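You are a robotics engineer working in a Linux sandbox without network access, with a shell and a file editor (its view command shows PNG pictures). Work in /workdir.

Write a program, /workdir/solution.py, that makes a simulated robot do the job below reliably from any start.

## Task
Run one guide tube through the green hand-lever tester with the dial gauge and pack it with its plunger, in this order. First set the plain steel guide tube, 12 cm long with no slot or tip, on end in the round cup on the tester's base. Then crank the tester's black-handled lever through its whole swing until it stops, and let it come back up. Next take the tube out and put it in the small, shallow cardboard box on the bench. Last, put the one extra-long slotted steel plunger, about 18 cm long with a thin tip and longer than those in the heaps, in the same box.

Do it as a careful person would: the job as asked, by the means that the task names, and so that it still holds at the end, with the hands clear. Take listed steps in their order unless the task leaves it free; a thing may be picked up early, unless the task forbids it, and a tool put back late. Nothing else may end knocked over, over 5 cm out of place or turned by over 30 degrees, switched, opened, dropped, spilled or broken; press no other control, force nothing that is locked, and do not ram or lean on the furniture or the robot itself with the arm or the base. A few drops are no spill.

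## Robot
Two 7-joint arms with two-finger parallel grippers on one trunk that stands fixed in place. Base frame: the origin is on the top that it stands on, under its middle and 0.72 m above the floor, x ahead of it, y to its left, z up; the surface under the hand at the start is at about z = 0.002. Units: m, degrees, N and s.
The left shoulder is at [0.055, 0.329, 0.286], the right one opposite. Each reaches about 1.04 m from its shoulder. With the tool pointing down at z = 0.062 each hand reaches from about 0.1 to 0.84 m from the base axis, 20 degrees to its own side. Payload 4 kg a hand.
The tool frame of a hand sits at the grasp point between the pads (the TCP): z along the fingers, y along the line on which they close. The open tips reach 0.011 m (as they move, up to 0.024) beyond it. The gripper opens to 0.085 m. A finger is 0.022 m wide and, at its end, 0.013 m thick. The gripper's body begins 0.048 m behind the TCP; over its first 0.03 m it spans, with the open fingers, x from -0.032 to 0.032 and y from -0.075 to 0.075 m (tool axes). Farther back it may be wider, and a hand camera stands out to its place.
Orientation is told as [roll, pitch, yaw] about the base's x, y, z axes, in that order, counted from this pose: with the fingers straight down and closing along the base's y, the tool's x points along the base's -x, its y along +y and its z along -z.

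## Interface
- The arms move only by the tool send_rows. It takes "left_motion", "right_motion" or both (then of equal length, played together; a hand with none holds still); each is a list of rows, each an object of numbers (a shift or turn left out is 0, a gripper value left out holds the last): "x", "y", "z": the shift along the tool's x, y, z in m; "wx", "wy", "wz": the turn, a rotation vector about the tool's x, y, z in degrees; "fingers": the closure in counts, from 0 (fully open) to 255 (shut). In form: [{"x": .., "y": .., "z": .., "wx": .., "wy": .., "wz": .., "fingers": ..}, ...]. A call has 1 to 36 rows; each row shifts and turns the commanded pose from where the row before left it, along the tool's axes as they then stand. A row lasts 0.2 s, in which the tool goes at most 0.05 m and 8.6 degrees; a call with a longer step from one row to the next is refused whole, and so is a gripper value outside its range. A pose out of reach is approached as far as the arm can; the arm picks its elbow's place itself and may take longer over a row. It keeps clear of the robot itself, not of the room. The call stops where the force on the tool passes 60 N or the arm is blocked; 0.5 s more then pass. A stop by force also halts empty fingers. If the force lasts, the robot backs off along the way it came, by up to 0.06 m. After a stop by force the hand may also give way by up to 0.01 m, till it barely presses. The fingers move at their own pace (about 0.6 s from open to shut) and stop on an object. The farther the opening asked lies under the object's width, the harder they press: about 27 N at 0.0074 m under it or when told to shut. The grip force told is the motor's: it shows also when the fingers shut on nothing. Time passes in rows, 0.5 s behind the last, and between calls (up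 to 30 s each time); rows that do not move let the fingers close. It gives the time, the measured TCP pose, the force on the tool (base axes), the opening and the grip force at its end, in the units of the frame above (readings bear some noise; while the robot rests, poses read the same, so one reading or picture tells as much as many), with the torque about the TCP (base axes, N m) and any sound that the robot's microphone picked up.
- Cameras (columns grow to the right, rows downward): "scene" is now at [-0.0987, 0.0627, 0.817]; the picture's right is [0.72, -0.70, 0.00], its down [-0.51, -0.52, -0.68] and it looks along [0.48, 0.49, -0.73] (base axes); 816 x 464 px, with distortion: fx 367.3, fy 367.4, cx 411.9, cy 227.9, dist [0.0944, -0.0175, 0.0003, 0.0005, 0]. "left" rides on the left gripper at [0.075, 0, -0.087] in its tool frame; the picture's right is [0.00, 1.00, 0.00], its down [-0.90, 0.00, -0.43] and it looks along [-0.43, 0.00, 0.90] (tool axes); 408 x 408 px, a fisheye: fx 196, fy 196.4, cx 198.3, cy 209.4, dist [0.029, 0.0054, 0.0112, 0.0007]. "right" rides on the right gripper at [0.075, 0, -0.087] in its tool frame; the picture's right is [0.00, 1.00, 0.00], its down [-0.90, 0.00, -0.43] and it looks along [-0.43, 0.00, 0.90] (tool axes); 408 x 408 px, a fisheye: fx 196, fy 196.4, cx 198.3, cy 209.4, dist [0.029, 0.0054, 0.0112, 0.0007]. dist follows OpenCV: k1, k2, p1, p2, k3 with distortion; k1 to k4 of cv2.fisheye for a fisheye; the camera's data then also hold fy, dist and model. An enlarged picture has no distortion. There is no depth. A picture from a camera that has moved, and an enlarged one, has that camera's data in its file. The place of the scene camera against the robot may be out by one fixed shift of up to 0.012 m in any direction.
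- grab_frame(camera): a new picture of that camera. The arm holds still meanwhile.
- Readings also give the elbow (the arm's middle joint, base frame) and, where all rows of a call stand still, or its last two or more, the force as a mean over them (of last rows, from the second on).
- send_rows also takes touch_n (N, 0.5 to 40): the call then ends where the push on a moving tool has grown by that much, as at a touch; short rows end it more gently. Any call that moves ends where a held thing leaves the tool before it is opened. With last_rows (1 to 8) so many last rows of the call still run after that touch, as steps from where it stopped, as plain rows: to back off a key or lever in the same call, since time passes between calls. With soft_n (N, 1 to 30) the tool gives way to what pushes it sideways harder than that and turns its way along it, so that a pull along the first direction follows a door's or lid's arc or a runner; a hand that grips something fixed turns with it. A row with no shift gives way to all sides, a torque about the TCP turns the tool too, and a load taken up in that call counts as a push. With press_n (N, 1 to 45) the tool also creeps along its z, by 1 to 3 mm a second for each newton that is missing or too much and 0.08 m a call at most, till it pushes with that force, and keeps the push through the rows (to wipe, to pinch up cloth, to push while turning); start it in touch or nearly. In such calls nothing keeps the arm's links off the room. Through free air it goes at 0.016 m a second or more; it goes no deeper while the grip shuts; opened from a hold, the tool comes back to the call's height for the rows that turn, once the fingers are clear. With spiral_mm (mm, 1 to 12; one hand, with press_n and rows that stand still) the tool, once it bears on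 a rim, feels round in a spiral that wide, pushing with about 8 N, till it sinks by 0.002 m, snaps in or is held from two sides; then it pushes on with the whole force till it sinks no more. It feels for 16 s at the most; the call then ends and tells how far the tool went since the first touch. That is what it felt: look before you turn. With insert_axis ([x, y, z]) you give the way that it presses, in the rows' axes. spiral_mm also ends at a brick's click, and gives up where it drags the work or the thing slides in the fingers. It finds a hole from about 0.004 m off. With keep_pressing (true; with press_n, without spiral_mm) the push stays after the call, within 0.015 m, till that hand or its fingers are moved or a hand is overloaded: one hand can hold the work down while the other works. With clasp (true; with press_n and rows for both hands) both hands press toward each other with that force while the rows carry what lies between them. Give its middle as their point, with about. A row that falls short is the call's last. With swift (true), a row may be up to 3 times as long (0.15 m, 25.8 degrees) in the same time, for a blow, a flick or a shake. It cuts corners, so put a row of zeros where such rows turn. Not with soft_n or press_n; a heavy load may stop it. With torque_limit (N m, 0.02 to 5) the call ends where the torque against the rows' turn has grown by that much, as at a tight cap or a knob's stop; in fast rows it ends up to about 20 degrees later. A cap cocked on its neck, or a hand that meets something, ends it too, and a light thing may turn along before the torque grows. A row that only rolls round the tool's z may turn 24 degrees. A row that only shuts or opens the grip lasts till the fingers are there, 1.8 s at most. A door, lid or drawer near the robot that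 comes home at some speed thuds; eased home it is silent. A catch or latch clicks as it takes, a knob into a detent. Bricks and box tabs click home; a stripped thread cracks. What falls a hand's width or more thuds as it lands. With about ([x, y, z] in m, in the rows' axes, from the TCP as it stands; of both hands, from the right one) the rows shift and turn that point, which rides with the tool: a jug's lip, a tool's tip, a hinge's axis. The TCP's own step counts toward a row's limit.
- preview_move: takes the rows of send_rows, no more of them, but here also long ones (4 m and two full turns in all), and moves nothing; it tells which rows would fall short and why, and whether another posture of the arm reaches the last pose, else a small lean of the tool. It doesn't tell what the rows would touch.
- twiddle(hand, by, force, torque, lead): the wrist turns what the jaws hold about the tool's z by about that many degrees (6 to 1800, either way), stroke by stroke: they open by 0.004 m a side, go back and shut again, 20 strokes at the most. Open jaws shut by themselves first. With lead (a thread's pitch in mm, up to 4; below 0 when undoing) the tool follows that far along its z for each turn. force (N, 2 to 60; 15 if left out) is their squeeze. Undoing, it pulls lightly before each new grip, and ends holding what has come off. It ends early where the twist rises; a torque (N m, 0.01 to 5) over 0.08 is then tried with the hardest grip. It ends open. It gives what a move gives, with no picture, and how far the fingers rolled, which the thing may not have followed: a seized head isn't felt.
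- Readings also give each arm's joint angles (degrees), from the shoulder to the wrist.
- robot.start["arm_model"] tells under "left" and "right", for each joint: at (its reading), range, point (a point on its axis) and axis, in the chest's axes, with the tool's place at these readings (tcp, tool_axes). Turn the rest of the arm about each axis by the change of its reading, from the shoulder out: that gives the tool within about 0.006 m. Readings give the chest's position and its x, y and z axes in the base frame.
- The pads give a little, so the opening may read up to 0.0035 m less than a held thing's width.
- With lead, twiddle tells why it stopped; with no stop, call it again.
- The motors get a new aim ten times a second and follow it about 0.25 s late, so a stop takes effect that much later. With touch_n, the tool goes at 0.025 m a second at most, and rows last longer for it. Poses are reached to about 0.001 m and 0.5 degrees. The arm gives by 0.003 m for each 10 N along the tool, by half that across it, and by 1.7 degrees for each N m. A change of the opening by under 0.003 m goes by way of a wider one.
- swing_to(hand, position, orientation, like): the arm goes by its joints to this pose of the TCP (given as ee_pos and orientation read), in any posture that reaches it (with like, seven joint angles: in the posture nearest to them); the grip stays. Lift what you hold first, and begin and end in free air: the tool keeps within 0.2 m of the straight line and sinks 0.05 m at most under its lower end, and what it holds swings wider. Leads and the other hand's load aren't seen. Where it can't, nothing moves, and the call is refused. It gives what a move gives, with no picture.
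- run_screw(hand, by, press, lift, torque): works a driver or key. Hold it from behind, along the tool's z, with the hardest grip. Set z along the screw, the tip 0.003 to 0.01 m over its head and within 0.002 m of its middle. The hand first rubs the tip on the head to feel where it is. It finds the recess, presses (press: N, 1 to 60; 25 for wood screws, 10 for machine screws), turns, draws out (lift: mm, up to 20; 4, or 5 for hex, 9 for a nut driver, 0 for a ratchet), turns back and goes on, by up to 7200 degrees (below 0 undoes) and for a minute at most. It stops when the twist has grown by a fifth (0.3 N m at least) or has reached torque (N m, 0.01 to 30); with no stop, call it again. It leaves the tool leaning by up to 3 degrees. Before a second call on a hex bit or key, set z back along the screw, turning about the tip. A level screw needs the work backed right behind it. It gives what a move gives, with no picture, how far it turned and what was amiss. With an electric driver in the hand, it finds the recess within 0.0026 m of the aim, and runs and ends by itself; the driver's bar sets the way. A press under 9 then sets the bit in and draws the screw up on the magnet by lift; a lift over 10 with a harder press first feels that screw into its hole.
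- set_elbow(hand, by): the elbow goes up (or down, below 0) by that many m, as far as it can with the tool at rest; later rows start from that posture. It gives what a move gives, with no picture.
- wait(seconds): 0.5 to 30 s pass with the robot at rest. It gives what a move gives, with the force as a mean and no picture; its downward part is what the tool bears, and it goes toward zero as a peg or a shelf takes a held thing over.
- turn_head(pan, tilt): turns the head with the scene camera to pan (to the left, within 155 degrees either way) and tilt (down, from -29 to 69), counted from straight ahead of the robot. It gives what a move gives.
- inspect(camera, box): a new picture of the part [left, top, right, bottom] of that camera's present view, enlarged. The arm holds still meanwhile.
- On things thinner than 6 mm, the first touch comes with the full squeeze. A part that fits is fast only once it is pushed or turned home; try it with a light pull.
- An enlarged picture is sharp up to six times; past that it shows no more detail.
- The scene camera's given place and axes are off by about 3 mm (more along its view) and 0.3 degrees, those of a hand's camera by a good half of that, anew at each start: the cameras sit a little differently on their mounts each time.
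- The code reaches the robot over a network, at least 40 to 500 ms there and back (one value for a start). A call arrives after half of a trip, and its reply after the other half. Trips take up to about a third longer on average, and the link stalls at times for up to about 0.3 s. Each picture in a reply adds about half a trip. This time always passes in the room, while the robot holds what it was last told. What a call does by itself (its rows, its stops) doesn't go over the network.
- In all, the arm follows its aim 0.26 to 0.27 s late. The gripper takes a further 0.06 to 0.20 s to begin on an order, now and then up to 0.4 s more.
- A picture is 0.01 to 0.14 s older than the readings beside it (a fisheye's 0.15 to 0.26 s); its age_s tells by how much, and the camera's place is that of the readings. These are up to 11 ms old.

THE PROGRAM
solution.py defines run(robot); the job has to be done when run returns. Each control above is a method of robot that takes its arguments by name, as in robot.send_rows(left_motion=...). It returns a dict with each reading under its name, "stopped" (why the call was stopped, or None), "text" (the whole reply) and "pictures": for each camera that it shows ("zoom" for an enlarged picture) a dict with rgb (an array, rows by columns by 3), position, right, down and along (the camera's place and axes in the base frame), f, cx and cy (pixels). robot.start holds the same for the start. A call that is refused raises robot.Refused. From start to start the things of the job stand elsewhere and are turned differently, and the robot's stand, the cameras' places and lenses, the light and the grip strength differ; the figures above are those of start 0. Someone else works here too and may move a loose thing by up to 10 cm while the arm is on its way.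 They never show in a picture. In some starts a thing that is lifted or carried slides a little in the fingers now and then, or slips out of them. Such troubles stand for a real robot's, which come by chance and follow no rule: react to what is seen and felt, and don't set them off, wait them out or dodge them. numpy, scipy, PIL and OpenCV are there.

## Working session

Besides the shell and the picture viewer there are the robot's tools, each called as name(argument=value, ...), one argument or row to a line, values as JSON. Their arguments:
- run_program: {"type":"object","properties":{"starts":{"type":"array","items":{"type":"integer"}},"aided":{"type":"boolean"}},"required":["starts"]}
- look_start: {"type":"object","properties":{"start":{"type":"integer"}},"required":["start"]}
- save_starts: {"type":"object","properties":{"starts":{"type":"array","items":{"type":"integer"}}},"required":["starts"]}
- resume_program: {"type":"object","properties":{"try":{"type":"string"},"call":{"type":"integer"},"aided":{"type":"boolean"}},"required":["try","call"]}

Start 0 reads:
time_s: 0.0
left_ee_pos: [0.3739, 0.3353, 0.3904]
left_orientation: [0.0, -0.1, 0.0]
left_ft_force: [-0.3, 0.7, -1.1]
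left_torque: [0.0, 0.01, 0.01]
left_grip_width: 0.0854
left_grip_force: 0.0
left_joint angles: [-106.0, -12.7, -85.4, 89.8, -12.8, 91.1, -159.5]
left_elbow: [0.0754, 0.231, 0.6979]
right_ee_pos: [0.3739, -0.3356, 0.3904]
right_orientation: [0.0, 0.0, 0.0]
right_ft_force: [-0.6, -0.5, -0.1]
right_torque: [-0.03, -0.02, -0.03]
right_grip_width: 0.0854
right_grip_force: 0.0
right_joint angles: [114.3, -39.3, 62.2, 92.8, 35.4, 104.9, 131.7]
right_elbow: [0.1753, -0.5645, 0.6121]
chest position: [0.0002, -0.0001, 0.2859]
chest axes: [[1.0, 0.0, 0.0], [0.0, 1.0, 0.0], [0.0, 0.0, 1.0]]
head pan, tilt: [45.7, 47.2]
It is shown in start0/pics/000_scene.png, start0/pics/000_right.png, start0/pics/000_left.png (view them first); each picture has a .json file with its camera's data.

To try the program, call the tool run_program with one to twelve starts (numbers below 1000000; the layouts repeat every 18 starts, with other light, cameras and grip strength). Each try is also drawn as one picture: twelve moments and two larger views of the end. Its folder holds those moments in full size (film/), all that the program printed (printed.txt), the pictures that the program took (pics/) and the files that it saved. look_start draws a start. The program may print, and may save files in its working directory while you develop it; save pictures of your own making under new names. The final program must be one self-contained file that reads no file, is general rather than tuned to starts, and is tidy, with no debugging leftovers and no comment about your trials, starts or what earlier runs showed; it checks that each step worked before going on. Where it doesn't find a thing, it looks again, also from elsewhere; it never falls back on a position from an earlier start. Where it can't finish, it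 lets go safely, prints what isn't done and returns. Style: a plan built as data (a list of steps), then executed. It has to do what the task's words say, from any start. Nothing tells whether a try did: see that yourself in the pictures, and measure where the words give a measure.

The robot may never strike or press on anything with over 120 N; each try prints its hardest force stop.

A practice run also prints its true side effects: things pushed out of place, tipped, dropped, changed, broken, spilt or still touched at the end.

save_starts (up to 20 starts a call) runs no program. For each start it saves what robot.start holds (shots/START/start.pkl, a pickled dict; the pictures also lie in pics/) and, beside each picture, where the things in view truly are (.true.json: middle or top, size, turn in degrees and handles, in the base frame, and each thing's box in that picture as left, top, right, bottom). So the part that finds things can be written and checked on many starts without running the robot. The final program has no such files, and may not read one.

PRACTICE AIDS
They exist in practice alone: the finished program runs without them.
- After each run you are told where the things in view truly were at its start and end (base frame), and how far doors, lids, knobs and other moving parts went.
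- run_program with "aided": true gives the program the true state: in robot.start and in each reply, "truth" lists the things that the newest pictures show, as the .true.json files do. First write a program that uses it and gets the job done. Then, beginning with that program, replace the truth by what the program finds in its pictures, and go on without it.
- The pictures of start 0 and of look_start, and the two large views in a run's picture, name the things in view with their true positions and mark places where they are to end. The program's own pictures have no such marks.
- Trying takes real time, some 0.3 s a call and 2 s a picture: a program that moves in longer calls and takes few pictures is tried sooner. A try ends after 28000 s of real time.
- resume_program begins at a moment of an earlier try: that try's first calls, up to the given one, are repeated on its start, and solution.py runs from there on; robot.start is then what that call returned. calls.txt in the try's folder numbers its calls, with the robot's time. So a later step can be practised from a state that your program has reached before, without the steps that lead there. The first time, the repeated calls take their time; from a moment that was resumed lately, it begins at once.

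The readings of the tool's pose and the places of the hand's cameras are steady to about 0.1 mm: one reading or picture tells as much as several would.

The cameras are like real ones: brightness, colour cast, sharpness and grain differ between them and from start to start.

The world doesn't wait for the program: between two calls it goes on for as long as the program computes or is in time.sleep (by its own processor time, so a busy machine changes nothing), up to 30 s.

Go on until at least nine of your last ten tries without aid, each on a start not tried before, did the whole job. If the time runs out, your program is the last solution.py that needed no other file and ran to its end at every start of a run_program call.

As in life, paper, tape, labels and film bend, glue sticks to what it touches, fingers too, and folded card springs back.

```bash
cd /workdir; ls -laR . | head -50; cat start0/pics/*.json; nproc; free -g; python3 -c "import cv2, scipy, numpy; print(cv2.__version__, scipy.__version__, numpy.__version__)"; pip list 2>/dev/null
```

```text
.:
total 16
drwxr-xr-x  4 agent agent 4096 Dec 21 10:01 .
drwxr-xr-x 22 root  root  4096 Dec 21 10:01 ..
drwxr-xr-x  2 agent agent 4096 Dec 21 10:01 pics
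drwxr-xr-x  3 agent agent 4096 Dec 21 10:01 start0

./pics:
total 8
drwxr-xr-x 2 agent agent 4096 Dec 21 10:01 .
drwxr-xr-x 4 agent agent 4096 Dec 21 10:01 ..

./start0:
total 12
drwxr-xr-x 3 agent agent 4096 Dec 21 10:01 .
drwxr-xr-x 4 agent agent 4096 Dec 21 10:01 ..
drwxr-xr-x 2 agent agent 4096 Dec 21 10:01 pics

./start0/pics:
total 1036
drwxr-xr-x 2 agent agent   4096 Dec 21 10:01 .
drwxr-xr-x 3 agent agent   4096 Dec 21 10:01 ..
-rw-r--r-- 1 agent agent    266 Jan  1  1970 000_left.json
-rw-r--r-- 1 agent agent 230262 Jan  1  1970 000_left.png
-rw-r--r-- 1 agent agent    270 Jan  1  1970 000_right.json
-rw-r--r-- 1 agent agent 284885 Jan  1  1970 000_right.png
-rw-r--r-- 1 agent agent    276 Jan  1  1970 000_scene.json
-rw-r--r-- 1 agent agent 518530 Jan  1  1970 000_scene.png
{"position": [0.2982, 0.3352, 0.4769], "right": [-0.0013, 1.0, 0.0], "down": [0.9012, 0.0012, 0.4335], "along": [0.4335, 0.0006, -0.9012], "f": 196.0, "cx": 198.3, "cy": 209.4, "fy": 196.4, "dist": [0.029, 0.0054, 0.0112, 0.0007], "model": "fisheye", "age_s": 0.232}{"position": [0.2984, -0.3356, 0.4775], "right": [-0.0008, 1.0, 0.0002], "down": [0.9014, 0.0007, 0.4328], "along": [0.4328, 0.0005, -0.9014], "f": 196.0, "cx": 198.3, "cy": 209.4, "fy": 196.4, "dist": [0.029, 0.0054, 0.0112, 0.0007], "model": "fisheye", "age_s": 0.187}{"position": [-0.0987, 0.0627, 0.817], "right": [0.7152, -0.6989, 0.0], "down": [-0.5125, -0.5245, -0.6799], "along": [0.4752, 0.4863, -0.7333], "f": 367.3, "cx": 411.9, "cy": 227.9, "fy": 367.4, "dist": [0.0944, -0.0175, 0.0003, 0.0005, 0], "model": "radial", "age_s": 0.039}2
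               total        used        free      shared  buff/cache   available
Mem:               3           0           3           0           0           3
Swap:              0           0           0
4.12.0 1.16.1 2.3.5
```

View /workdir/start0/pics/000_scene.png

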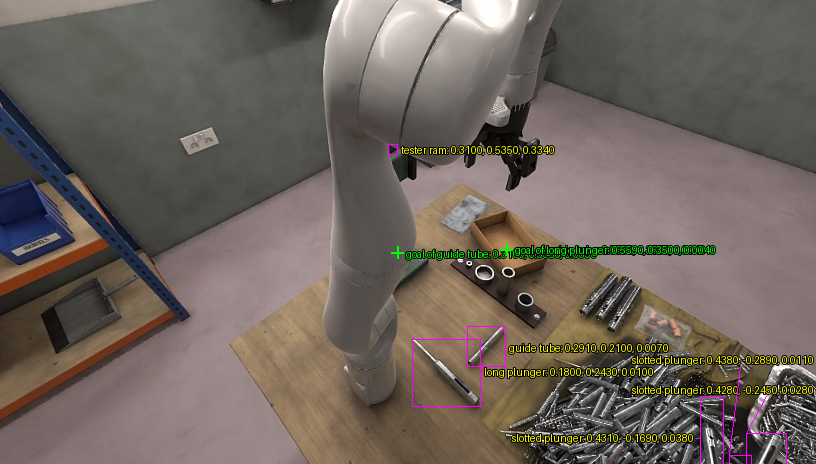

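View /workdir/start0/pics/000_left.png

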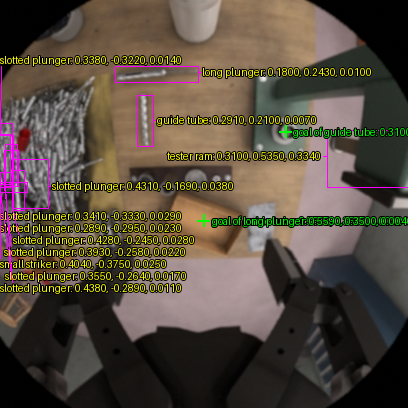

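View /workdir/start0/pics/000_right.png

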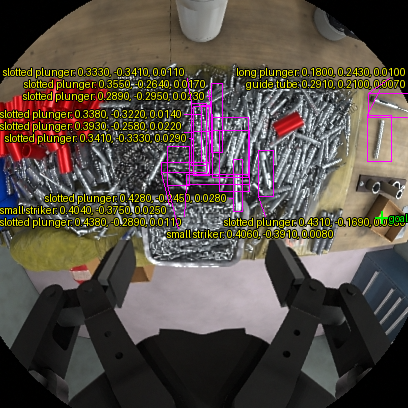

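save_starts(
  starts=[0,1,2,3,4,5,6,7,8,9,10,11,12,13,14,15,16,17],
)

```text
shots/0: start.pkl, pics/000_scene.true.json, pics/000_right.true.json, pics/000_left.true.json
shots/1: start.pkl, pics/000_scene.true.json, pics/000_right.true.json, pics/000_left.true.json
shots/2: start.pkl, pics/000_scene.true.json, pics/000_right.true.json, pics/000_left.true.json
shots/3: start.pkl, pics/000_scene.true.json, pics/000_right.true.json, pics/000_left.true.json
shots/4: start.pkl, pics/000_scene.true.json, pics/000_right.true.json, pics/000_left.true.json
shots/5: start.pkl, pics/000_scene.true.json, pics/000_right.true.json, pics/000_left.true.json
shots/6: start.pkl, pics/000_scene.true.json, pics/000_right.true.json, pics/000_left.true.json
shots/7: start.pkl, pics/000_scene.true.json, pics/000_right.true.json, pics/000_left.true.json
shots/8: start.pkl, pics/000_scene.true.json, pics/000_right.true.json, pics/000_left.true.json
shots/9: start.pkl, pics/000_scene.true.json, pics/000_right.true.json, pics/000_left.true.json
shots/10: start.pkl, pics/000_scene.true.json, pics/000_right.true.json, pics/000_left.true.json
shots/11: start.pkl, pics/000_scene.true.json, pics/000_right.true.json, pics/000_left.true.json
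shots/12: start.pkl, pics/000_scene.true.json, pics/000_right.true.json, pics/000_left.true.json
shots/13: start.pkl, pics/000_scene.true.json, pics/000_right.true.json, pics/000_left.true.json
shots/14: start.pkl, pics/000_scene.true.json, pics/000_right.true.json, pics/000_left.true.json
shots/15: start.pkl, pics/000_scene.true.json, pics/000_right.true.json, pics/000_left.true.json
shots/16: start.pkl, pics/000_scene.true.json, pics/000_right.true.json, pics/000_left.true.json
shots/17: start.pkl, pics/000_scene.true.json, pics/000_right.true.json, pics/000_left.true.json
```

```bash
cd /workdir; ls -R shots/0; for c in scene left right; do echo $c; cat shots/0/pics/000_$c.true.json; echo; done; python3 -c "
import pickle
s=pickle.load(open('shots/0/start.pkl','rb'))
for k,v in s.items():
    if k=='pictures':
        for c,p in v.items(): print(c,{a:(b if a!='rgb' else b.shape) for a,b in p.items()})
    else: print(k,':',v)
"
```

```text
shots/0:
pics
start.pkl

shots/0/pics:
000_left.json
000_left.png
000_left.true.json
000_right.json
000_right.png
000_right.true.json
000_scene.json
000_scene.png
000_scene.true.json
scene
{"time_s": 0.0, "things": [{"name": "guide tube", "centre": [0.291, 0.21, 0.007], "size": [0.014, 0.014, 0.118], "yaw": 90.0, "tilt": 90, "foot_top_z": [-0.002, 0.016], "box": [467, 326, 505, 366]}, {"name": "tester's cup", "top": [0.31, 0.535, 0.039], "size": [0.028, 0.028], "yaw": 90.0}, {"name": "pack box", "top": [0.559, 0.35, 0.004], "size": [0.184, 0.114], "yaw": -112.0}, {"name": "long plunger", "centre": [0.18, 0.243, 0.01], "size": [0.02, 0.02, 0.185], "yaw": -90.0, "tilt": 90, "foot_top_z": [0.0, 0.02], "box": [412, 339, 480, 406]}, {"name": "tester ram", "centre": [0.31, 0.535, 0.334], "moves": "slides", "axis": [0.0, 0.0, -1.0], "now":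 -0.0, "shut_open": [0.0, 0.06], "box": [388, 144, 397, 154]}, {"name": "slotted plunger", "centre": [0.341, -0.333, 0.029], "size": [0.018, 0.018, 0.155], "yaw": -85.0, "tilt": 91, "foot_top_z": [0.015, 0.042]}, {"name": "slotted plunger", "centre": [0.289, -0.295, 0.023], "size": [0.018, 0.018, 0.155], "yaw": 93.0, "tilt": 92, "foot_top_z": [0.009, 0.038]}, {"name": "slotted plunger", "centre": [0.428, -0.245, 0.028], "size": [0.018, 0.018, 0.155], "yaw": 156.0, "tilt": 108, "foot_top_z": [-0.005, 0.062], "box": [746, 433, 786, 479]}, {"name": "slotted plunger", "centre": [0.393, -0.258, 0.022], "size": [0.018, 0.018, 0.155], "yaw": 70.0, "tilt": 96, "foot_top_z": [0.002, 0.042]}, {"name": "slotted plunger", "centre": [0.338, -0.322, 0.014], "size": [0.018, 0.018, 0.155], "yaw": -3.0, "tilt": 88, "foot_top_z": [0.002, 0.026]}, {"name": "small striker", "centre": [0.404, -0.375, 0.025], "size": [0.012, 0.011, 0.112], "yaw": -49.0, "tilt": 72, "foot_top_z": [0.0, 0.049]}, {"name": "slotted plunger", "centre": [0.355, -0.264, 0.017], "size": [0.018, 0.018, 0.155], "yaw": 59.0, "tilt": 85, "foot_top_z": [-0.001, 0.036]}, {"name": "slotted plunger", "centre": [0.431, -0.169, 0.038], "size": [0.018, 0.018, 0.155], "yaw": 73.0, "tilt": 98, "foot_top_z": [0.017, 0.058], "box": [700, 396, 723, 476]}, {"name": "slotted plunger", "centre": [0.333, -0.341, 0.011], "size": [0.018, 0.018, 0.155], "yaw": -98.0, "tilt": 90, "foot_top_z": [-0.001, 0.023]}, {"name": "slotted plunger", "centre": [0.438, -0.289, 0.011], "size": [0.018, 0.018, 0.155], "yaw": 11.0, "tilt": 90, "foot_top_z": [0.002, 0.02], "box": [729, 455, 751, 473]}, {"name": "small striker", "centre": [0.406, -0.391, 0.008], "size": [0.012, 0.011, 0.112], "yaw": -119.0, "tilt": 90, "foot_top_z": [0.0, 0.015]}]}
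left
{"time_s": 0.0, "things": [{"name": "guide tube", "centre": [0.291, 0.21, 0.007], "size": [0.014, 0.014, 0.118], "yaw": 90.0, "tilt": 90, "foot_top_z": [-0.002, 0.016], "box": [137, 95, 153, 146]}, {"name": "tester's cup", "top": [0.31, 0.535, 0.039], "size": [0.028, 0.028], "yaw": 90.0}, {"name": "pack box", "top": [0.559, 0.35, 0.004], "size": [0.184, 0.114], "yaw": -112.0}, {"name": "long plunger", "centre": [0.18, 0.243, 0.01], "size": [0.02, 0.02, 0.185], "yaw": -90.0, "tilt": 90, "foot_top_z": [0.0, 0.02], "box": [115, 66, 198, 82]}, {"name": "tester ram", "centre": [0.31, 0.535, 0.334], "moves": "slides", "axis": [0.0, 0.0, -1.0], "now": -0.0, "shut_open": [0.0, 0.06], "box": [327, 130, 436, 187]}, {"name": "slotted plunger", "centre": [0.341, -0.333, 0.029], "size": [0.018, 0.018, 0.155], "yaw": -85.0, "tilt": 91, "foot_top_z": [0.015, 0.042], "box": [-18, 134, 10, 187]}, {"name": "slotted plunger", "centre": [0.289, -0.295, 0.023], "size": [0.018, 0.018, 0.155], "yaw": 93.0, "tilt": 92, "foot_top_z": [0.009, 0.038], "box": [-11, 123, 12, 172]}, {"name": "slotted plunger", "centre": [0.428, -0.245, 0.028], "size": [0.018, 0.018, 0.155], "yaw": 156.0, "tilt": 108, "foot_top_z": [-0.005, 0.062], "box": [13, 170, 24, 210]}, {"name": "slotted plunger", "centre": [0.393, -0.258, 0.022], "size": [0.018, 0.018, 0.155], "yaw": 70.0, "tilt": 96, "foot_top_z": [0.002, 0.042], "box": [4, 150, 18, 186]}, {"name": "slotted plunger", "centre": [0.338, -0.322, 0.014], "size": [0.018, 0.018, 0.155], "yaw": -3.0, "tilt": 88, "foot_top_z": [0.002, 0.026], "box": [-10, 135, 13, 184]}, {"name": "small striker", "centre": [0.404, -0.375, 0.025], "size": [0.012, 0.011, 0.112], "yaw": -49.0, "tilt": 72, "foot_top_z": [0.0, 0.049], "box": [-12, 176, -1, 184]}, {"name": "slotted plunger",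 "centre": [0.355, -0.264, 0.017], "size": [0.018, 0.018, 0.155], "yaw": 59.0, "tilt": 85, "foot_top_z": [-0.001, 0.036], "box": [5, 144, 17, 186]}, {"name": "slotted plunger", "centre": [0.431, -0.169, 0.038], "size": [0.018, 0.018, 0.155], "yaw": 73.0, "tilt": 98, "foot_top_z": [0.017, 0.058], "box": [12, 159, 48, 208]}, {"name": "slotted plunger", "centre": [0.333, -0.341, 0.011], "size": [0.018, 0.018, 0.155], "yaw": -98.0, "tilt": 90, "foot_top_z": [-0.001, 0.023]}, {"name": "slotted plunger", "centre": [0.438, -0.289, 0.011], "size": [0.018, 0.018, 0.155], "yaw": 11.0, "tilt": 90, "foot_top_z": [0.002, 0.02], "box": [-2, 182, 27, 192]}, {"name": "small striker", "centre": [0.406, -0.391, 0.008], "size": [0.012, 0.011, 0.112], "yaw": -119.0, "tilt": 90, "foot_top_z": [0.0, 0.015]}]}
right
{"time_s": 0.0, "things": [{"name": "guide tube", "centre": [0.291, 0.21, 0.007], "size": [0.014, 0.014, 0.118], "yaw": 90.0, "tilt": 90, "foot_top_z": [-0.002, 0.016], "box": [367, 115, 391, 161]}, {"name": "tester's cup", "top": [0.31, 0.535, 0.039], "size": [0.028, 0.028], "yaw": 90.0}, {"name": "pack box", "top": [0.559, 0.35, 0.004], "size": [0.184, 0.114], "yaw": -112.0}, {"name": "long plunger", "centre": [0.18, 0.243, 0.01], "size": [0.02, 0.02, 0.185], "yaw": -90.0, "tilt": 90, "foot_top_z": [0.0, 0.02], "box": [368, 93, 410, 117]}, {"name": "tester ram", "centre": [0.31, 0.535, 0.334], "moves": "slides", "axis": [0.0, 0.0, -1.0], "now": -0.0, "shut_open": [0.0, 0.06]}, {"name": "slotted plunger", "centre": [0.341, -0.333, 0.029], "size": [0.018, 0.018, 0.155], "yaw": -85.0, "tilt": 91, "foot_top_z": [0.015, 0.042], "box": [193, 106, 209, 175]}, {"name": "slotted plunger", "centre": [0.289, -0.295, 0.023], "size": [0.018, 0.018, 0.155], "yaw": 93.0, "tilt": 92, "foot_top_z":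 [0.009, 0.038], "box": [211, 83, 222, 152]}, {"name": "slotted plunger", "centre": [0.428, -0.245, 0.028], "size": [0.018, 0.018, 0.155], "yaw": 156.0, "tilt": 108, "foot_top_z": [-0.005, 0.062], "box": [233, 159, 242, 211]}, {"name": "slotted plunger", "centre": [0.393, -0.258, 0.022], "size": [0.018, 0.018, 0.155], "yaw": 70.0, "tilt": 96, "foot_top_z": [0.002, 0.042], "box": [219, 130, 249, 191]}, {"name": "slotted plunger", "centre": [0.338, -0.322, 0.014], "size": [0.018, 0.018, 0.155], "yaw": -3.0, "tilt": 88, "foot_top_z": [0.002, 0.026], "box": [201, 105, 209, 162]}, {"name": "small striker", "centre": [0.404, -0.375, 0.025], "size": [0.012, 0.011, 0.112], "yaw": -49.0, "tilt": 72, "foot_top_z": [0.0, 0.049], "box": [161, 162, 206, 172]}, {"name": "slotted plunger", "centre": [0.355, -0.264, 0.017], "size": [0.018, 0.018, 0.155], "yaw": 59.0, "tilt": 85, "foot_top_z": [-0.001, 0.036], "box": [212, 117, 248, 177]}, {"name": "slotted plunger", "centre": [0.431, -0.169, 0.038], "size": [0.018, 0.018, 0.155], "yaw": 73.0, "tilt": 98, "foot_top_z": [0.017, 0.058], "box": [258, 150, 273, 196]}, {"name": "slotted plunger", "centre": [0.333, -0.341, 0.011], "size": [0.018, 0.018, 0.155], "yaw": -98.0, "tilt": 90, "foot_top_z": [-0.001, 0.023], "box": [191, 103, 206, 165]}, {"name": "slotted plunger", "centre": [0.438, -0.289, 0.011], "size": [0.018, 0.018, 0.155], "yaw": 11.0, "tilt": 90, "foot_top_z": [0.002, 0.02], "box": [186, 174, 249, 184]}, {"name": "small striker", "centre": [0.406, -0.391, 0.008], "size": [0.012, 0.011, 0.112], "yaw": -119.0, "tilt": 90, "foot_top_z": [0.0, 0.015], "box": [167, 146, 189, 185]}]}
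stopped : None
text : time_s: 0.0
left_ee_pos: [0.3739, 0.3353, 0.3904]
left_orientation: [0.0, -0.1, 0.0]
left_ft_force: [-0.3, 0.7, -1.1]
left_torque: [0.0, 0.01, 0.01]
left_grip_width: 0.0854
left_grip_force: 0.0
left_joint angles: [-106.0, -12.7, -85.4, 89.8, -12.8, 91.1, -159.5]
left_elbow: [0.0754, 0.231, 0.6979]
right_ee_pos: [0.3739, -0.3356, 0.3904]
right_orientation: [0.0, 0.0, 0.0]
right_ft_force: [-0.6, -0.5, -0.1]
right_torque: [-0.03, -0.02, -0.03]
right_grip_width: 0.0854
right_grip_force: 0.0
right_joint angles: [114.3, -39.3, 62.2, 92.8, 35.4, 104.9, 131.7]
right_elbow: [0.1753, -0.5645, 0.6121]
chest position: [0.0002, -0.0001, 0.2859]
chest axes: [[1.0, 0.0, 0.0], [0.0, 1.0, 0.0], [0.0, 0.0, 1.0]]
head pan, tilt: [45.7, 47.2]
time_s : 0.0
left_ee_pos : [0.3739, 0.3353, 0.3904]
left_orientation : [0.0, -0.1, 0.0]
left_ft_force : [-0.3, 0.7, -1.1]
left_torque : [0.0, 0.01, 0.01]
left_grip_width : 0.0854
left_grip_force : 0.0
left_joint angles : [-106.0, -12.7, -85.4, 89.8, -12.8, 91.1, -159.5]
left_elbow : [0.0754, 0.231, 0.6979]
right_ee_pos : [0.3739, -0.3356, 0.3904]
right_orientation : [0.0, 0.0, 0.0]
right_ft_force : [-0.6, -0.5, -0.1]
right_torque : [-0.03, -0.02, -0.03]
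right_grip_width : 0.0854
right_grip_force : 0.0
right_joint angles : [114.3, -39.3, 62.2, 92.8, 35.4, 104.9, 131.7]
right_elbow : [0.1753, -0.5645, 0.6121]
chest position : [0.0002, -0.0001, 0.2859]
chest axes : [[1.0, 0.0, 0.0], [0.0, 1.0, 0.0], [0.0, 0.0, 1.0]]
head pan, tilt : [45.7, 47.2]
scene {'position': array([-0.0987,  0.0627,  0.817 ]), 'right': array([ 0.7152, -0.6989,  0.    ]), 'down': array([-0.5125, -0.5245, -0.6799]), 'along': array([ 0.4752,  0.4863, -0.7333]), 'f': 367.3, 'cx': 411.9, 'cy': 227.9, 'fy': 367.4, 'dist': array([ 0.0944, -0.0175,  0.0003,  0.0005,  0.    ]), 'model': 'radial', 'age_s': 0.039, 'rgb': (464, 816, 3)}
right {'position': array([ 0.2984, -0.3356,  0.4775]), 'right': array([-8.e-04,  1.e+00,  2.e-04]), 'down': array([9.014e-01, 7.000e-04, 4.328e-01]), 'along': array([ 4.328e-01,  5.000e-04, -9.014e-01]), 'f': 196.0, 'cx': 198.3, 'cy': 209.4, 'fy': 196.4, 'dist': array([0.029 , 0.0054, 0.0112, 0.0007]), 'model': 'fisheye', 'age_s': 0.187, 'rgb': (408, 408, 3)}
left {'position': array([0.2982, 0.3352, 0.4769]), 'right': array([-0.0013,  1.    ,  0.    ]), 'down': array([0.9012, 0.0012, 0.4335]), 'along': array([ 4.335e-01,  6.000e-04, -9.012e-01]), 'f': 196.0, 'cx': 198.3, 'cy': 209.4, 'fy': 196.4, 'dist': array([0.029 , 0.0054, 0.0112, 0.0007]), 'model': 'fisheye', 'age_s': 0.232, 'rgb': (408, 408, 3)}
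arm_model : {'left': {'at': [-105.97, -12.75, -85.37, 89.82, -12.76, 91.09, -159.53], 'range': [[-175.0, 175.0], [-126.0, 126.0], [-175.0, 175.0], [2.0, 145.0], [-175.0, 175.0], [-117.0, 117.0], [-175.0, 175.0]], 'point': [[0.06, 0.33, -0.1283], [0.0548, 0.3285, 0.0], [0.0615, 0.2821, 0.2052], [0.0764, 0.2317, 0.409], [0.2739, 0.2986, 0.412], [0.3732, 0.3355, 0.4142], [0.3736, 0.3353, 0.2467]], 'axis': [[0.0, 0.0, -1.0], [-0.9614, -0.2751, 0.0], [0.0607, -0.2122, 0.9753], [-0.345, 0.9124, 0.22], [0.9368, 0.3492, 0.0208], [-0.3493, 0.937, -0.0008], [0.002, -0.0001, -1.0]], 'slides': [False, False, False, False, False, False, False], 'tcp': [0.3739, 0.3353, 0.1047], 'tool_axes': [[-1.0, 0.0005, -0.002], [0.0005, 1.0, -0.0001], [0.002, -0.0001, -1.0]]}, 'right': {'at': [114.34, -39.27, 62.2, 92.75, 35.44, 104.89, 131.75], 'range': [[-175.0, 175.0], [-126.0, 126.0], [-175.0, 175.0], [2.0, 145.0], [-175.0, 175.0], [-117.0, 117.0], [-175.0, 175.0]], 'point': [[0.06, -0.33, -0.1283], [0.0649, -0.3278, 0.0], [0.1256, -0.4465, 0.1629], [0.176, -0.565, 0.3294], [0.3057, -0.4121, 0.3866], [0.3737, -0.3357, 0.4139], [0.3737, -0.3355, 0.2465]], 'axis': [[0.0, 0.0, 1.0], [-0.9111, -0.4122, 0.0], [-0.2609, 0.5767, -0.7742], [-0.7072, 0.4318, 0.5599], [-0.6439, -0.7204, -0.2576], [-0.7455, 0.6665, -0.0005], [-0.0008, -0.0002, 1.0]], 'slides': [False, False, False, False, False, False, False], 'tcp': [0.3739, -0.3355, 0.1044], 'tool_axes': [[-1.0, 0.0009, -0.0008], [0.0009, 1.0, 0.0002], [0.0008, 0.0002, -1.0]]}}
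```

```bash
cd /workdir; cat > tbl.py <<'E'
import json,pickle,sys
for i in range(18):
    t=json.load(open(f'shots/{i}/pics/000_scene.true.json'))['things']
    s=pickle.load(open(f'shots/{i}/start.pkl','rb'))
    d={x['name']:x for x in t}
    print(i,'L',s['left_ee_pos'],s['left_orientation'],'R',s['right_ee_pos'],s['head pan, tilt'],s['chest position'], s['pictures']['scene']['position'], s['pictures']['scene']['f'])
    for n in ['guide tube','long plunger',"tester's cup",'pack box','tester ram']:
        x=d.get(n)
        if x: print('    ',n,x.get('centre',x.get('top')),x.get('yaw'),x.get('size'),x.get('tilt'))
    print('    ',set(d))
E
python3 tbl.py
python3 -c "
from PIL import Image
for k in range(3):
    W=Image.new('RGB',(816*2,464*3))
    for j in range(6):
        i=k*6+j
        W.paste(Image.open(f'shots/{i}/pics/000_scene.png'),((j%2)*816,(j//2)*464))
    W.save(f'pics/sc{k}.png')
for k in range(2):
    W=Image.new('RGB',(408*3,408*3))
    for j in range(9):
        i=k*9+j
        W.paste(Image.open(f'shots/{i}/pics/000_left.png'),((j%3)*408,(j//3)*408))
    W.save(f'pics/le{k}.png')
"
```

```text
0 L [0.3739, 0.3353, 0.3904] [0.0, -0.1, 0.0] R [0.3739, -0.3356, 0.3904] [45.7, 47.2] [0.0002, -0.0001, 0.2859] [-0.0987  0.0627  0.817 ] 367.3
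     guide tube [0.291, 0.21, 0.007] 90.0 [0.014, 0.014, 0.118] 90
     long plunger [0.18, 0.243, 0.01] -90.0 [0.02, 0.02, 0.185] 90
     tester's cup [0.31, 0.535, 0.039] 90.0 [0.028, 0.028] None
     pack box [0.559, 0.35, 0.004] -112.0 [0.184, 0.114] None
     tester ram [0.31, 0.535, 0.334] None None None
     {'slotted plunger', 'long plunger', 'small striker', "tester's cup", 'tester ram', 'pack box', 'guide tube'}
1 L [0.3735, 0.3355, 0.3906] [0.0, 0.0, 0.0] R [0.3738, -0.3354, 0.3901] [58.4, 47.2] [-0.0, 0.0001, 0.2858] [-0.114   0.0746  0.817 ] 292.5
     guide tube [0.341, 0.31, 0.007] 90.0 [0.014, 0.014, 0.118] 90
     long plunger [0.23, 0.343, 0.01] -90.0 [0.02, 0.02, 0.185] 90
     tester's cup [0.36, 0.635, 0.039] 90.0 [0.028, 0.028] None
     pack box [0.654, 0.417, 0.004] -88.0 [0.184, 0.114] None
     tester ram [0.36, 0.635, 0.334] None None None
     {'slotted plunger', 'wide chrome muzzle', "tester's cup", 'tester ram', 'small striker', 'long plunger', 'tester lever', 'pack box', 'guide tube'}
2 L [0.3736, 0.3357, 0.3899] [0.0, 0.0, 0.0] R [0.3737, -0.3354, 0.3902] [49.4, 45.9] [0.0, -0.0001, 0.2857] [-0.1022  0.0675  0.819 ] 364.7
     guide tube [0.291, 0.31, 0.007] 90.0 [0.014, 0.014, 0.118] 90
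     long plunger [0.18, 0.343, 0.01] -90.0 [0.02, 0.02, 0.185] 90
     tester's cup [0.31, 0.635, 0.039] 90.0 [0.028, 0.028] None
     pack box [0.572, 0.452, 0.004] -163.0 [0.184, 0.114] None
     tester ram [0.31, 0.635, 0.334] None None None
     {'slotted plunger', 'wide chrome muzzle', "tester's cup", 'tester ram', 'small striker', 'long plunger', 'thin tube', 'tester lever', 'pack box', 'guide tube'}
3 L [0.3735, 0.3355, 0.3904] [0.0, 0.0, 0.0] R [0.3739, -0.3356, 0.3903] [48.4, 48.1] [-0.0, 0.0001, 0.2859] [-0.1024  0.0648  0.8155] 339.5
     guide tube [0.291, 0.26, 0.007] 90.0 [0.014, 0.014, 0.118] 90
     long plunger [0.18, 0.293, 0.01] -90.0 [0.02, 0.02, 0.185] 90
     tester's cup [0.31, 0.585, 0.039] 90.0 [0.028, 0.028] None
     pack box [0.611, 0.28, 0.004] -17.0 [0.184, 0.114] None
     tester ram [0.31, 0.585, 0.334] None None None
     {'slotted plunger', "tester's cup", 'tester ram', 'small striker', 'long plunger', 'thin tube', 'tester lever', 'pack box', 'guide tube'}
4 L [0.3739, 0.3354, 0.3899] [0.0, 0.0, 0.0] R [0.3739, -0.3355, 0.3901] [44.1, 46.0] [0.0001, 0.0001, 0.2859] [-0.0962  0.0618  0.8187] 379.7
     guide tube [0.341, 0.21, 0.007] 90.0 [0.014, 0.014, 0.118] 90
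     long plunger [0.23, 0.243, 0.01] -90.0 [0.02, 0.02, 0.185] 90
     tester's cup [0.36, 0.535, 0.039] 90.0 [0.028, 0.028] None
     pack box [0.667, 0.327, 0.004] -61.0 [0.184, 0.114] None
     tester ram [0.36, 0.535, 0.334] None None None
     {'slotted plunger', 'long plunger', "tester's cup", 'tester ram', 'tester lever', 'pack box', 'guide tube'}
5 L [0.3732, 0.3352, 0.3905] [0.0, 0.0, 0.0] R [0.3738, -0.3353, 0.3903] [37.7, 46.9] [-0.0, -0.0, 0.2857] [-0.0904  0.0538  0.8175] 362.4
     guide tube [0.341, 0.26, 0.007] 90.0 [0.014, 0.014, 0.118] 90
     long plunger [0.23, 0.293, 0.01] -90.0 [0.02, 0.02, 0.185] 90
     tester's cup [0.36, 0.585, 0.039] 90.0 [0.028, 0.028] None
     pack box [0.654, 0.314, 0.004] -9.0 [0.184, 0.114] None
     tester ram [0.36, 0.585, 0.334] None None None
     {'slotted plunger', "tester's cup", 'tester ram', 'small striker', 'long plunger', 'thin tube', 'tester lever', 'pack box', 'guide tube'}
6 L [0.3732, 0.3352, 0.3906] [0.0, 0.0, 0.0] R [0.3737, -0.3356, 0.3901] [41.4, 44.0] [-0.0001, -0.0003, 0.2858] [-0.0919  0.06    0.822 ] 274.5
     guide tube [0.291, 0.26, 0.007] 90.0 [0.014, 0.014, 0.118] 90
     long plunger [0.18, 0.293, 0.01] -90.0 [0.02, 0.02, 0.185] 90
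     tester's cup [0.31, 0.585, 0.039] 90.0 [0.028, 0.028] None
     pack box [0.596, 0.339, 0.004] 98.0 [0.184, 0.114] None
     tester ram [0.31, 0.585, 0.334] None None None
     {'slotted plunger', "tester's cup", 'tester ram', 'small striker', 'long plunger', 'thin tube', 'tester lever', 'pack box', 'guide tube'}
7 L [0.3737, 0.3356, 0.3901] [0.0, 0.0, 0.0] R [0.3738, -0.3353, 0.3904] [35.5, 45.1] [0.0002, -0.0, 0.2857] [-0.087   0.0522  0.8202] 352.8
     guide tube [0.341, 0.21, 0.007] 90.0 [0.014, 0.014, 0.118] 90
     long plunger [0.23, 0.243, 0.01] -90.0 [0.02, 0.02, 0.185] 90
     tester's cup [0.36, 0.535, 0.039] 90.0 [0.028, 0.028] None
     pack box [0.652, 0.318, 0.004] -22.0 [0.184, 0.114] None
     tester ram [0.36, 0.535, 0.334] None None None
     {'slotted plunger', 'long plunger', "tester's cup", 'tester ram', 'pack box', 'guide tube'}
8 L [0.3738, 0.3356, 0.3903] [0.0, 0.0, 0.0] R [0.3739, -0.3355, 0.3901] [31.0, 50.8] [-0.0002, 0.0, 0.2858] [-0.0881  0.0431  0.8115] 325.6
     guide tube [0.291, 0.26, 0.007] 90.0 [0.014, 0.014, 0.118] 90
     long plunger [0.18, 0.293, 0.01] -90.0 [0.02, 0.02, 0.185] 90
     tester's cup [0.31, 0.585, 0.039] 90.0 [0.028, 0.028] None
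     pack box [0.57, 0.429, 0.004] 11.0 [0.184, 0.114] None
     tester ram [0.31, 0.585, 0.334] None None None
     {'slotted plunger', "tester's cup", 'tester ram', 'small striker', 'long plunger', 'thin tube', 'tester lever', 'pack box', 'guide tube'}
9 L [0.3735, 0.3352, 0.3902] [0.0, 0.0, 0.0] R [0.3739, -0.3355, 0.3902] [44.4, 47.5] [0.0001, -0.0001, 0.2857] [-0.0977  0.0611  0.8165] 339.7
     guide tube [0.341, 0.21, 0.007] 90.0 [0.014, 0.014, 0.118] 90
     long plunger [0.23, 0.243, 0.01] -90.0 [0.02, 0.02, 0.185] 90
     tester's cup [0.36, 0.535, 0.039] 90.0 [0.028, 0.028] None
     pack box [0.683, 0.238, 0.004] -73.0 [0.184, 0.114] None
     tester ram [0.36, 0.535, 0.334] None None None
     {'slotted plunger', 'long plunger', "tester's cup", 'tester ram', 'tester lever', 'pack box', 'guide tube'}
10 L [0.3733, 0.3352, 0.3905] [0.0, 0.0, 0.0] R [0.3739, -0.3354, 0.3902] [36.2, 46.9] [-0.0, -0.0, 0.2857] [-0.089   0.0519  0.8174] 344.9
     guide tube [0.341, 0.21, 0.007] 90.0 [0.014, 0.014, 0.118] 90
     long plunger [0.23, 0.243, 0.01] -90.0 [0.02, 0.02, 0.185] 90
     tester's cup [0.36, 0.535, 0.039] 90.0 [0.028, 0.028] None
     pack box [0.644, 0.303, 0.004] 31.0 [0.184, 0.114] None
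     tester ram [0.36, 0.535, 0.334] None None None
     {'slotted plunger', 'long plunger', "tester's cup", 'tester ram', 'tester lever', 'pack box', 'guide tube'}
11 L [0.3733, 0.3353, 0.3907] [0.0, 0.0, 0.0] R [0.3737, -0.3353, 0.3901] [40.2, 42.6] [0.0, -0.0, 0.2857] [-0.0897  0.0593  0.8242] 270.9
     guide tube [0.291, 0.26, 0.007] 90.0 [0.014, 0.014, 0.118] 90
     long plunger [0.18, 0.293, 0.01] -90.0 [0.02, 0.02, 0.185] 90
     tester's cup [0.31, 0.585, 0.039] 90.0 [0.028, 0.028] None
     pack box [0.629, 0.365, 0.004] -6.0 [0.184, 0.114] None
     tester ram [0.31, 0.585, 0.334] None None None
     {'slotted plunger', "tester's cup", 'tester ram', 'small striker', 'long plunger', 'thin tube', 'tester lever', 'pack box', 'guide tube'}
12 L [0.3734, 0.3351, 0.3907] [0.0, 0.0, 0.0] R [0.374, -0.3356, 0.3902] [47.0, 49.9] [-0.0001, -0.0001, 0.2858] [-0.1022  0.0619  0.8128] 294.6
     guide tube [0.291, 0.26, 0.007] 90.0 [0.014, 0.014, 0.118] 90
     long plunger [0.18, 0.293, 0.01] -90.0 [0.02, 0.02, 0.185] 90
     tester's cup [0.31, 0.585, 0.039] 90.0 [0.028, 0.028] None
     pack box [0.614, 0.38, 0.004] 63.0 [0.184, 0.114] None
     tester ram [0.31, 0.585, 0.334] None None None
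     {'slotted plunger', "tester's cup", 'tester ram', 'small striker', 'long plunger', 'thin tube', 'tester lever', 'pack box', 'guide tube'}
13 L [0.3733, 0.3351, 0.3904] [0.0, 0.0, 0.0] R [0.374, -0.3354, 0.3901] [27.1, 42.5] [0.0002, -0.0002, 0.2857] [-0.078   0.0419  0.8243] 357.0
     guide tube [0.341, 0.26, 0.007] 90.0 [0.014, 0.014, 0.118] 90
     long plunger [0.23, 0.293, 0.01] -90.0 [0.02, 0.02, 0.185] 90
     tester's cup [0.36, 0.585, 0.039] 90.0 [0.028, 0.028] None
     pack box [0.625, 0.356, 0.004] -140.0 [0.184, 0.114] None
     tester ram [0.36, 0.585, 0.334] None None None
     {'slotted plunger', "tester's cup", 'tester ram', 'small striker', 'long plunger', 'thin tube', 'tester lever', 'pack box', 'guide tube'}
14 L [0.3739, 0.3355, 0.3903] [0.0, -0.1, 0.0] R [0.3737, -0.3356, 0.3901] [55.2, 46.4] [-0.0001, -0.0001, 0.2858] [-0.1095  0.0726  0.8182] 303.8
     guide tube [0.291, 0.31, 0.007] 90.0 [0.014, 0.014, 0.118] 90
     long plunger [0.18, 0.343, 0.01] -90.0 [0.02, 0.02, 0.185] 90
     tester's cup [0.31, 0.635, 0.039] 90.0 [0.028, 0.028] None
     pack box [0.615, 0.446, 0.004] 54.0 [0.184, 0.114] None
     tester ram [0.31, 0.635, 0.334] None None None
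     {'slotted plunger', 'wide chrome muzzle', "tester's cup", 'tester ram', 'small striker', 'long plunger', 'thin tube', 'tester lever', 'pack box', 'guide tube'}
15 L [0.3735, 0.3355, 0.3903] [0.0, 0.0, 0.0] R [0.3739, -0.3355, 0.3901] [48.4, 44.5] [-0.0001, -0.0001, 0.2857] [-0.1001  0.0676  0.8211] 361.1
     guide tube [0.341, 0.26, 0.007] 90.0 [0.014, 0.014, 0.118] 90
     long plunger [0.23, 0.293, 0.01] -90.0 [0.02, 0.02, 0.185] 90
     tester's cup [0.36, 0.585, 0.039] 90.0 [0.028, 0.028] None
     pack box [0.663, 0.316, 0.004] 57.0 [0.184, 0.114] None
     tester ram [0.36, 0.585, 0.334] None None None
     {'slotted plunger', "tester's cup", 'tester ram', 'small striker', 'long plunger', 'tester lever', 'pack box', 'guide tube'}
16 L [0.374, 0.3353, 0.3897] [0.0, 0.0, 0.0] R [0.3738, -0.3356, 0.3901] [48.3, 46.8] [0.0001, 0.0, 0.286] [-0.1014  0.0658  0.8176] 358.6
     guide tube [0.291, 0.26, 0.007] 90.0 [0.014, 0.014, 0.118] 90
     long plunger [0.18, 0.293, 0.01] -90.0 [0.02, 0.02, 0.185] 90
     tester's cup [0.31, 0.585, 0.039] 90.0 [0.028, 0.028] None
     pack box [0.618, 0.265, 0.004] 170.0 [0.184, 0.114] None
     tester ram [0.31, 0.585, 0.334] None None None
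     {'slotted plunger', "tester's cup", 'tester ram', 'small striker', 'long plunger', 'thin tube', 'pack box', 'guide tube'}
17 L [0.3742, 0.3354, 0.3903] [0.0, -0.1, 0.0] R [0.3739, -0.3354, 0.3902] [40.1, 44.4] [0.0, 0.0, 0.2857] [-0.0909  0.0582  0.8212] 329.0
     guide tube [0.291, 0.26, 0.007] 90.0 [0.014, 0.014, 0.118] 90
     long plunger [0.18, 0.293, 0.01] -90.0 [0.02, 0.02, 0.185] 90
     tester's cup [0.31, 0.585, 0.039] 90.0 [0.028, 0.028] None
     pack box [0.634, 0.342, 0.004] 83.0 [0.184, 0.114] None
     tester ram [0.31, 0.585, 0.334] None None None
     {'slotted plunger', "tester's cup", 'tester ram', 'small striker', 'long plunger', 'thin tube', 'tester lever', 'pack box', 'guide tube'}
```

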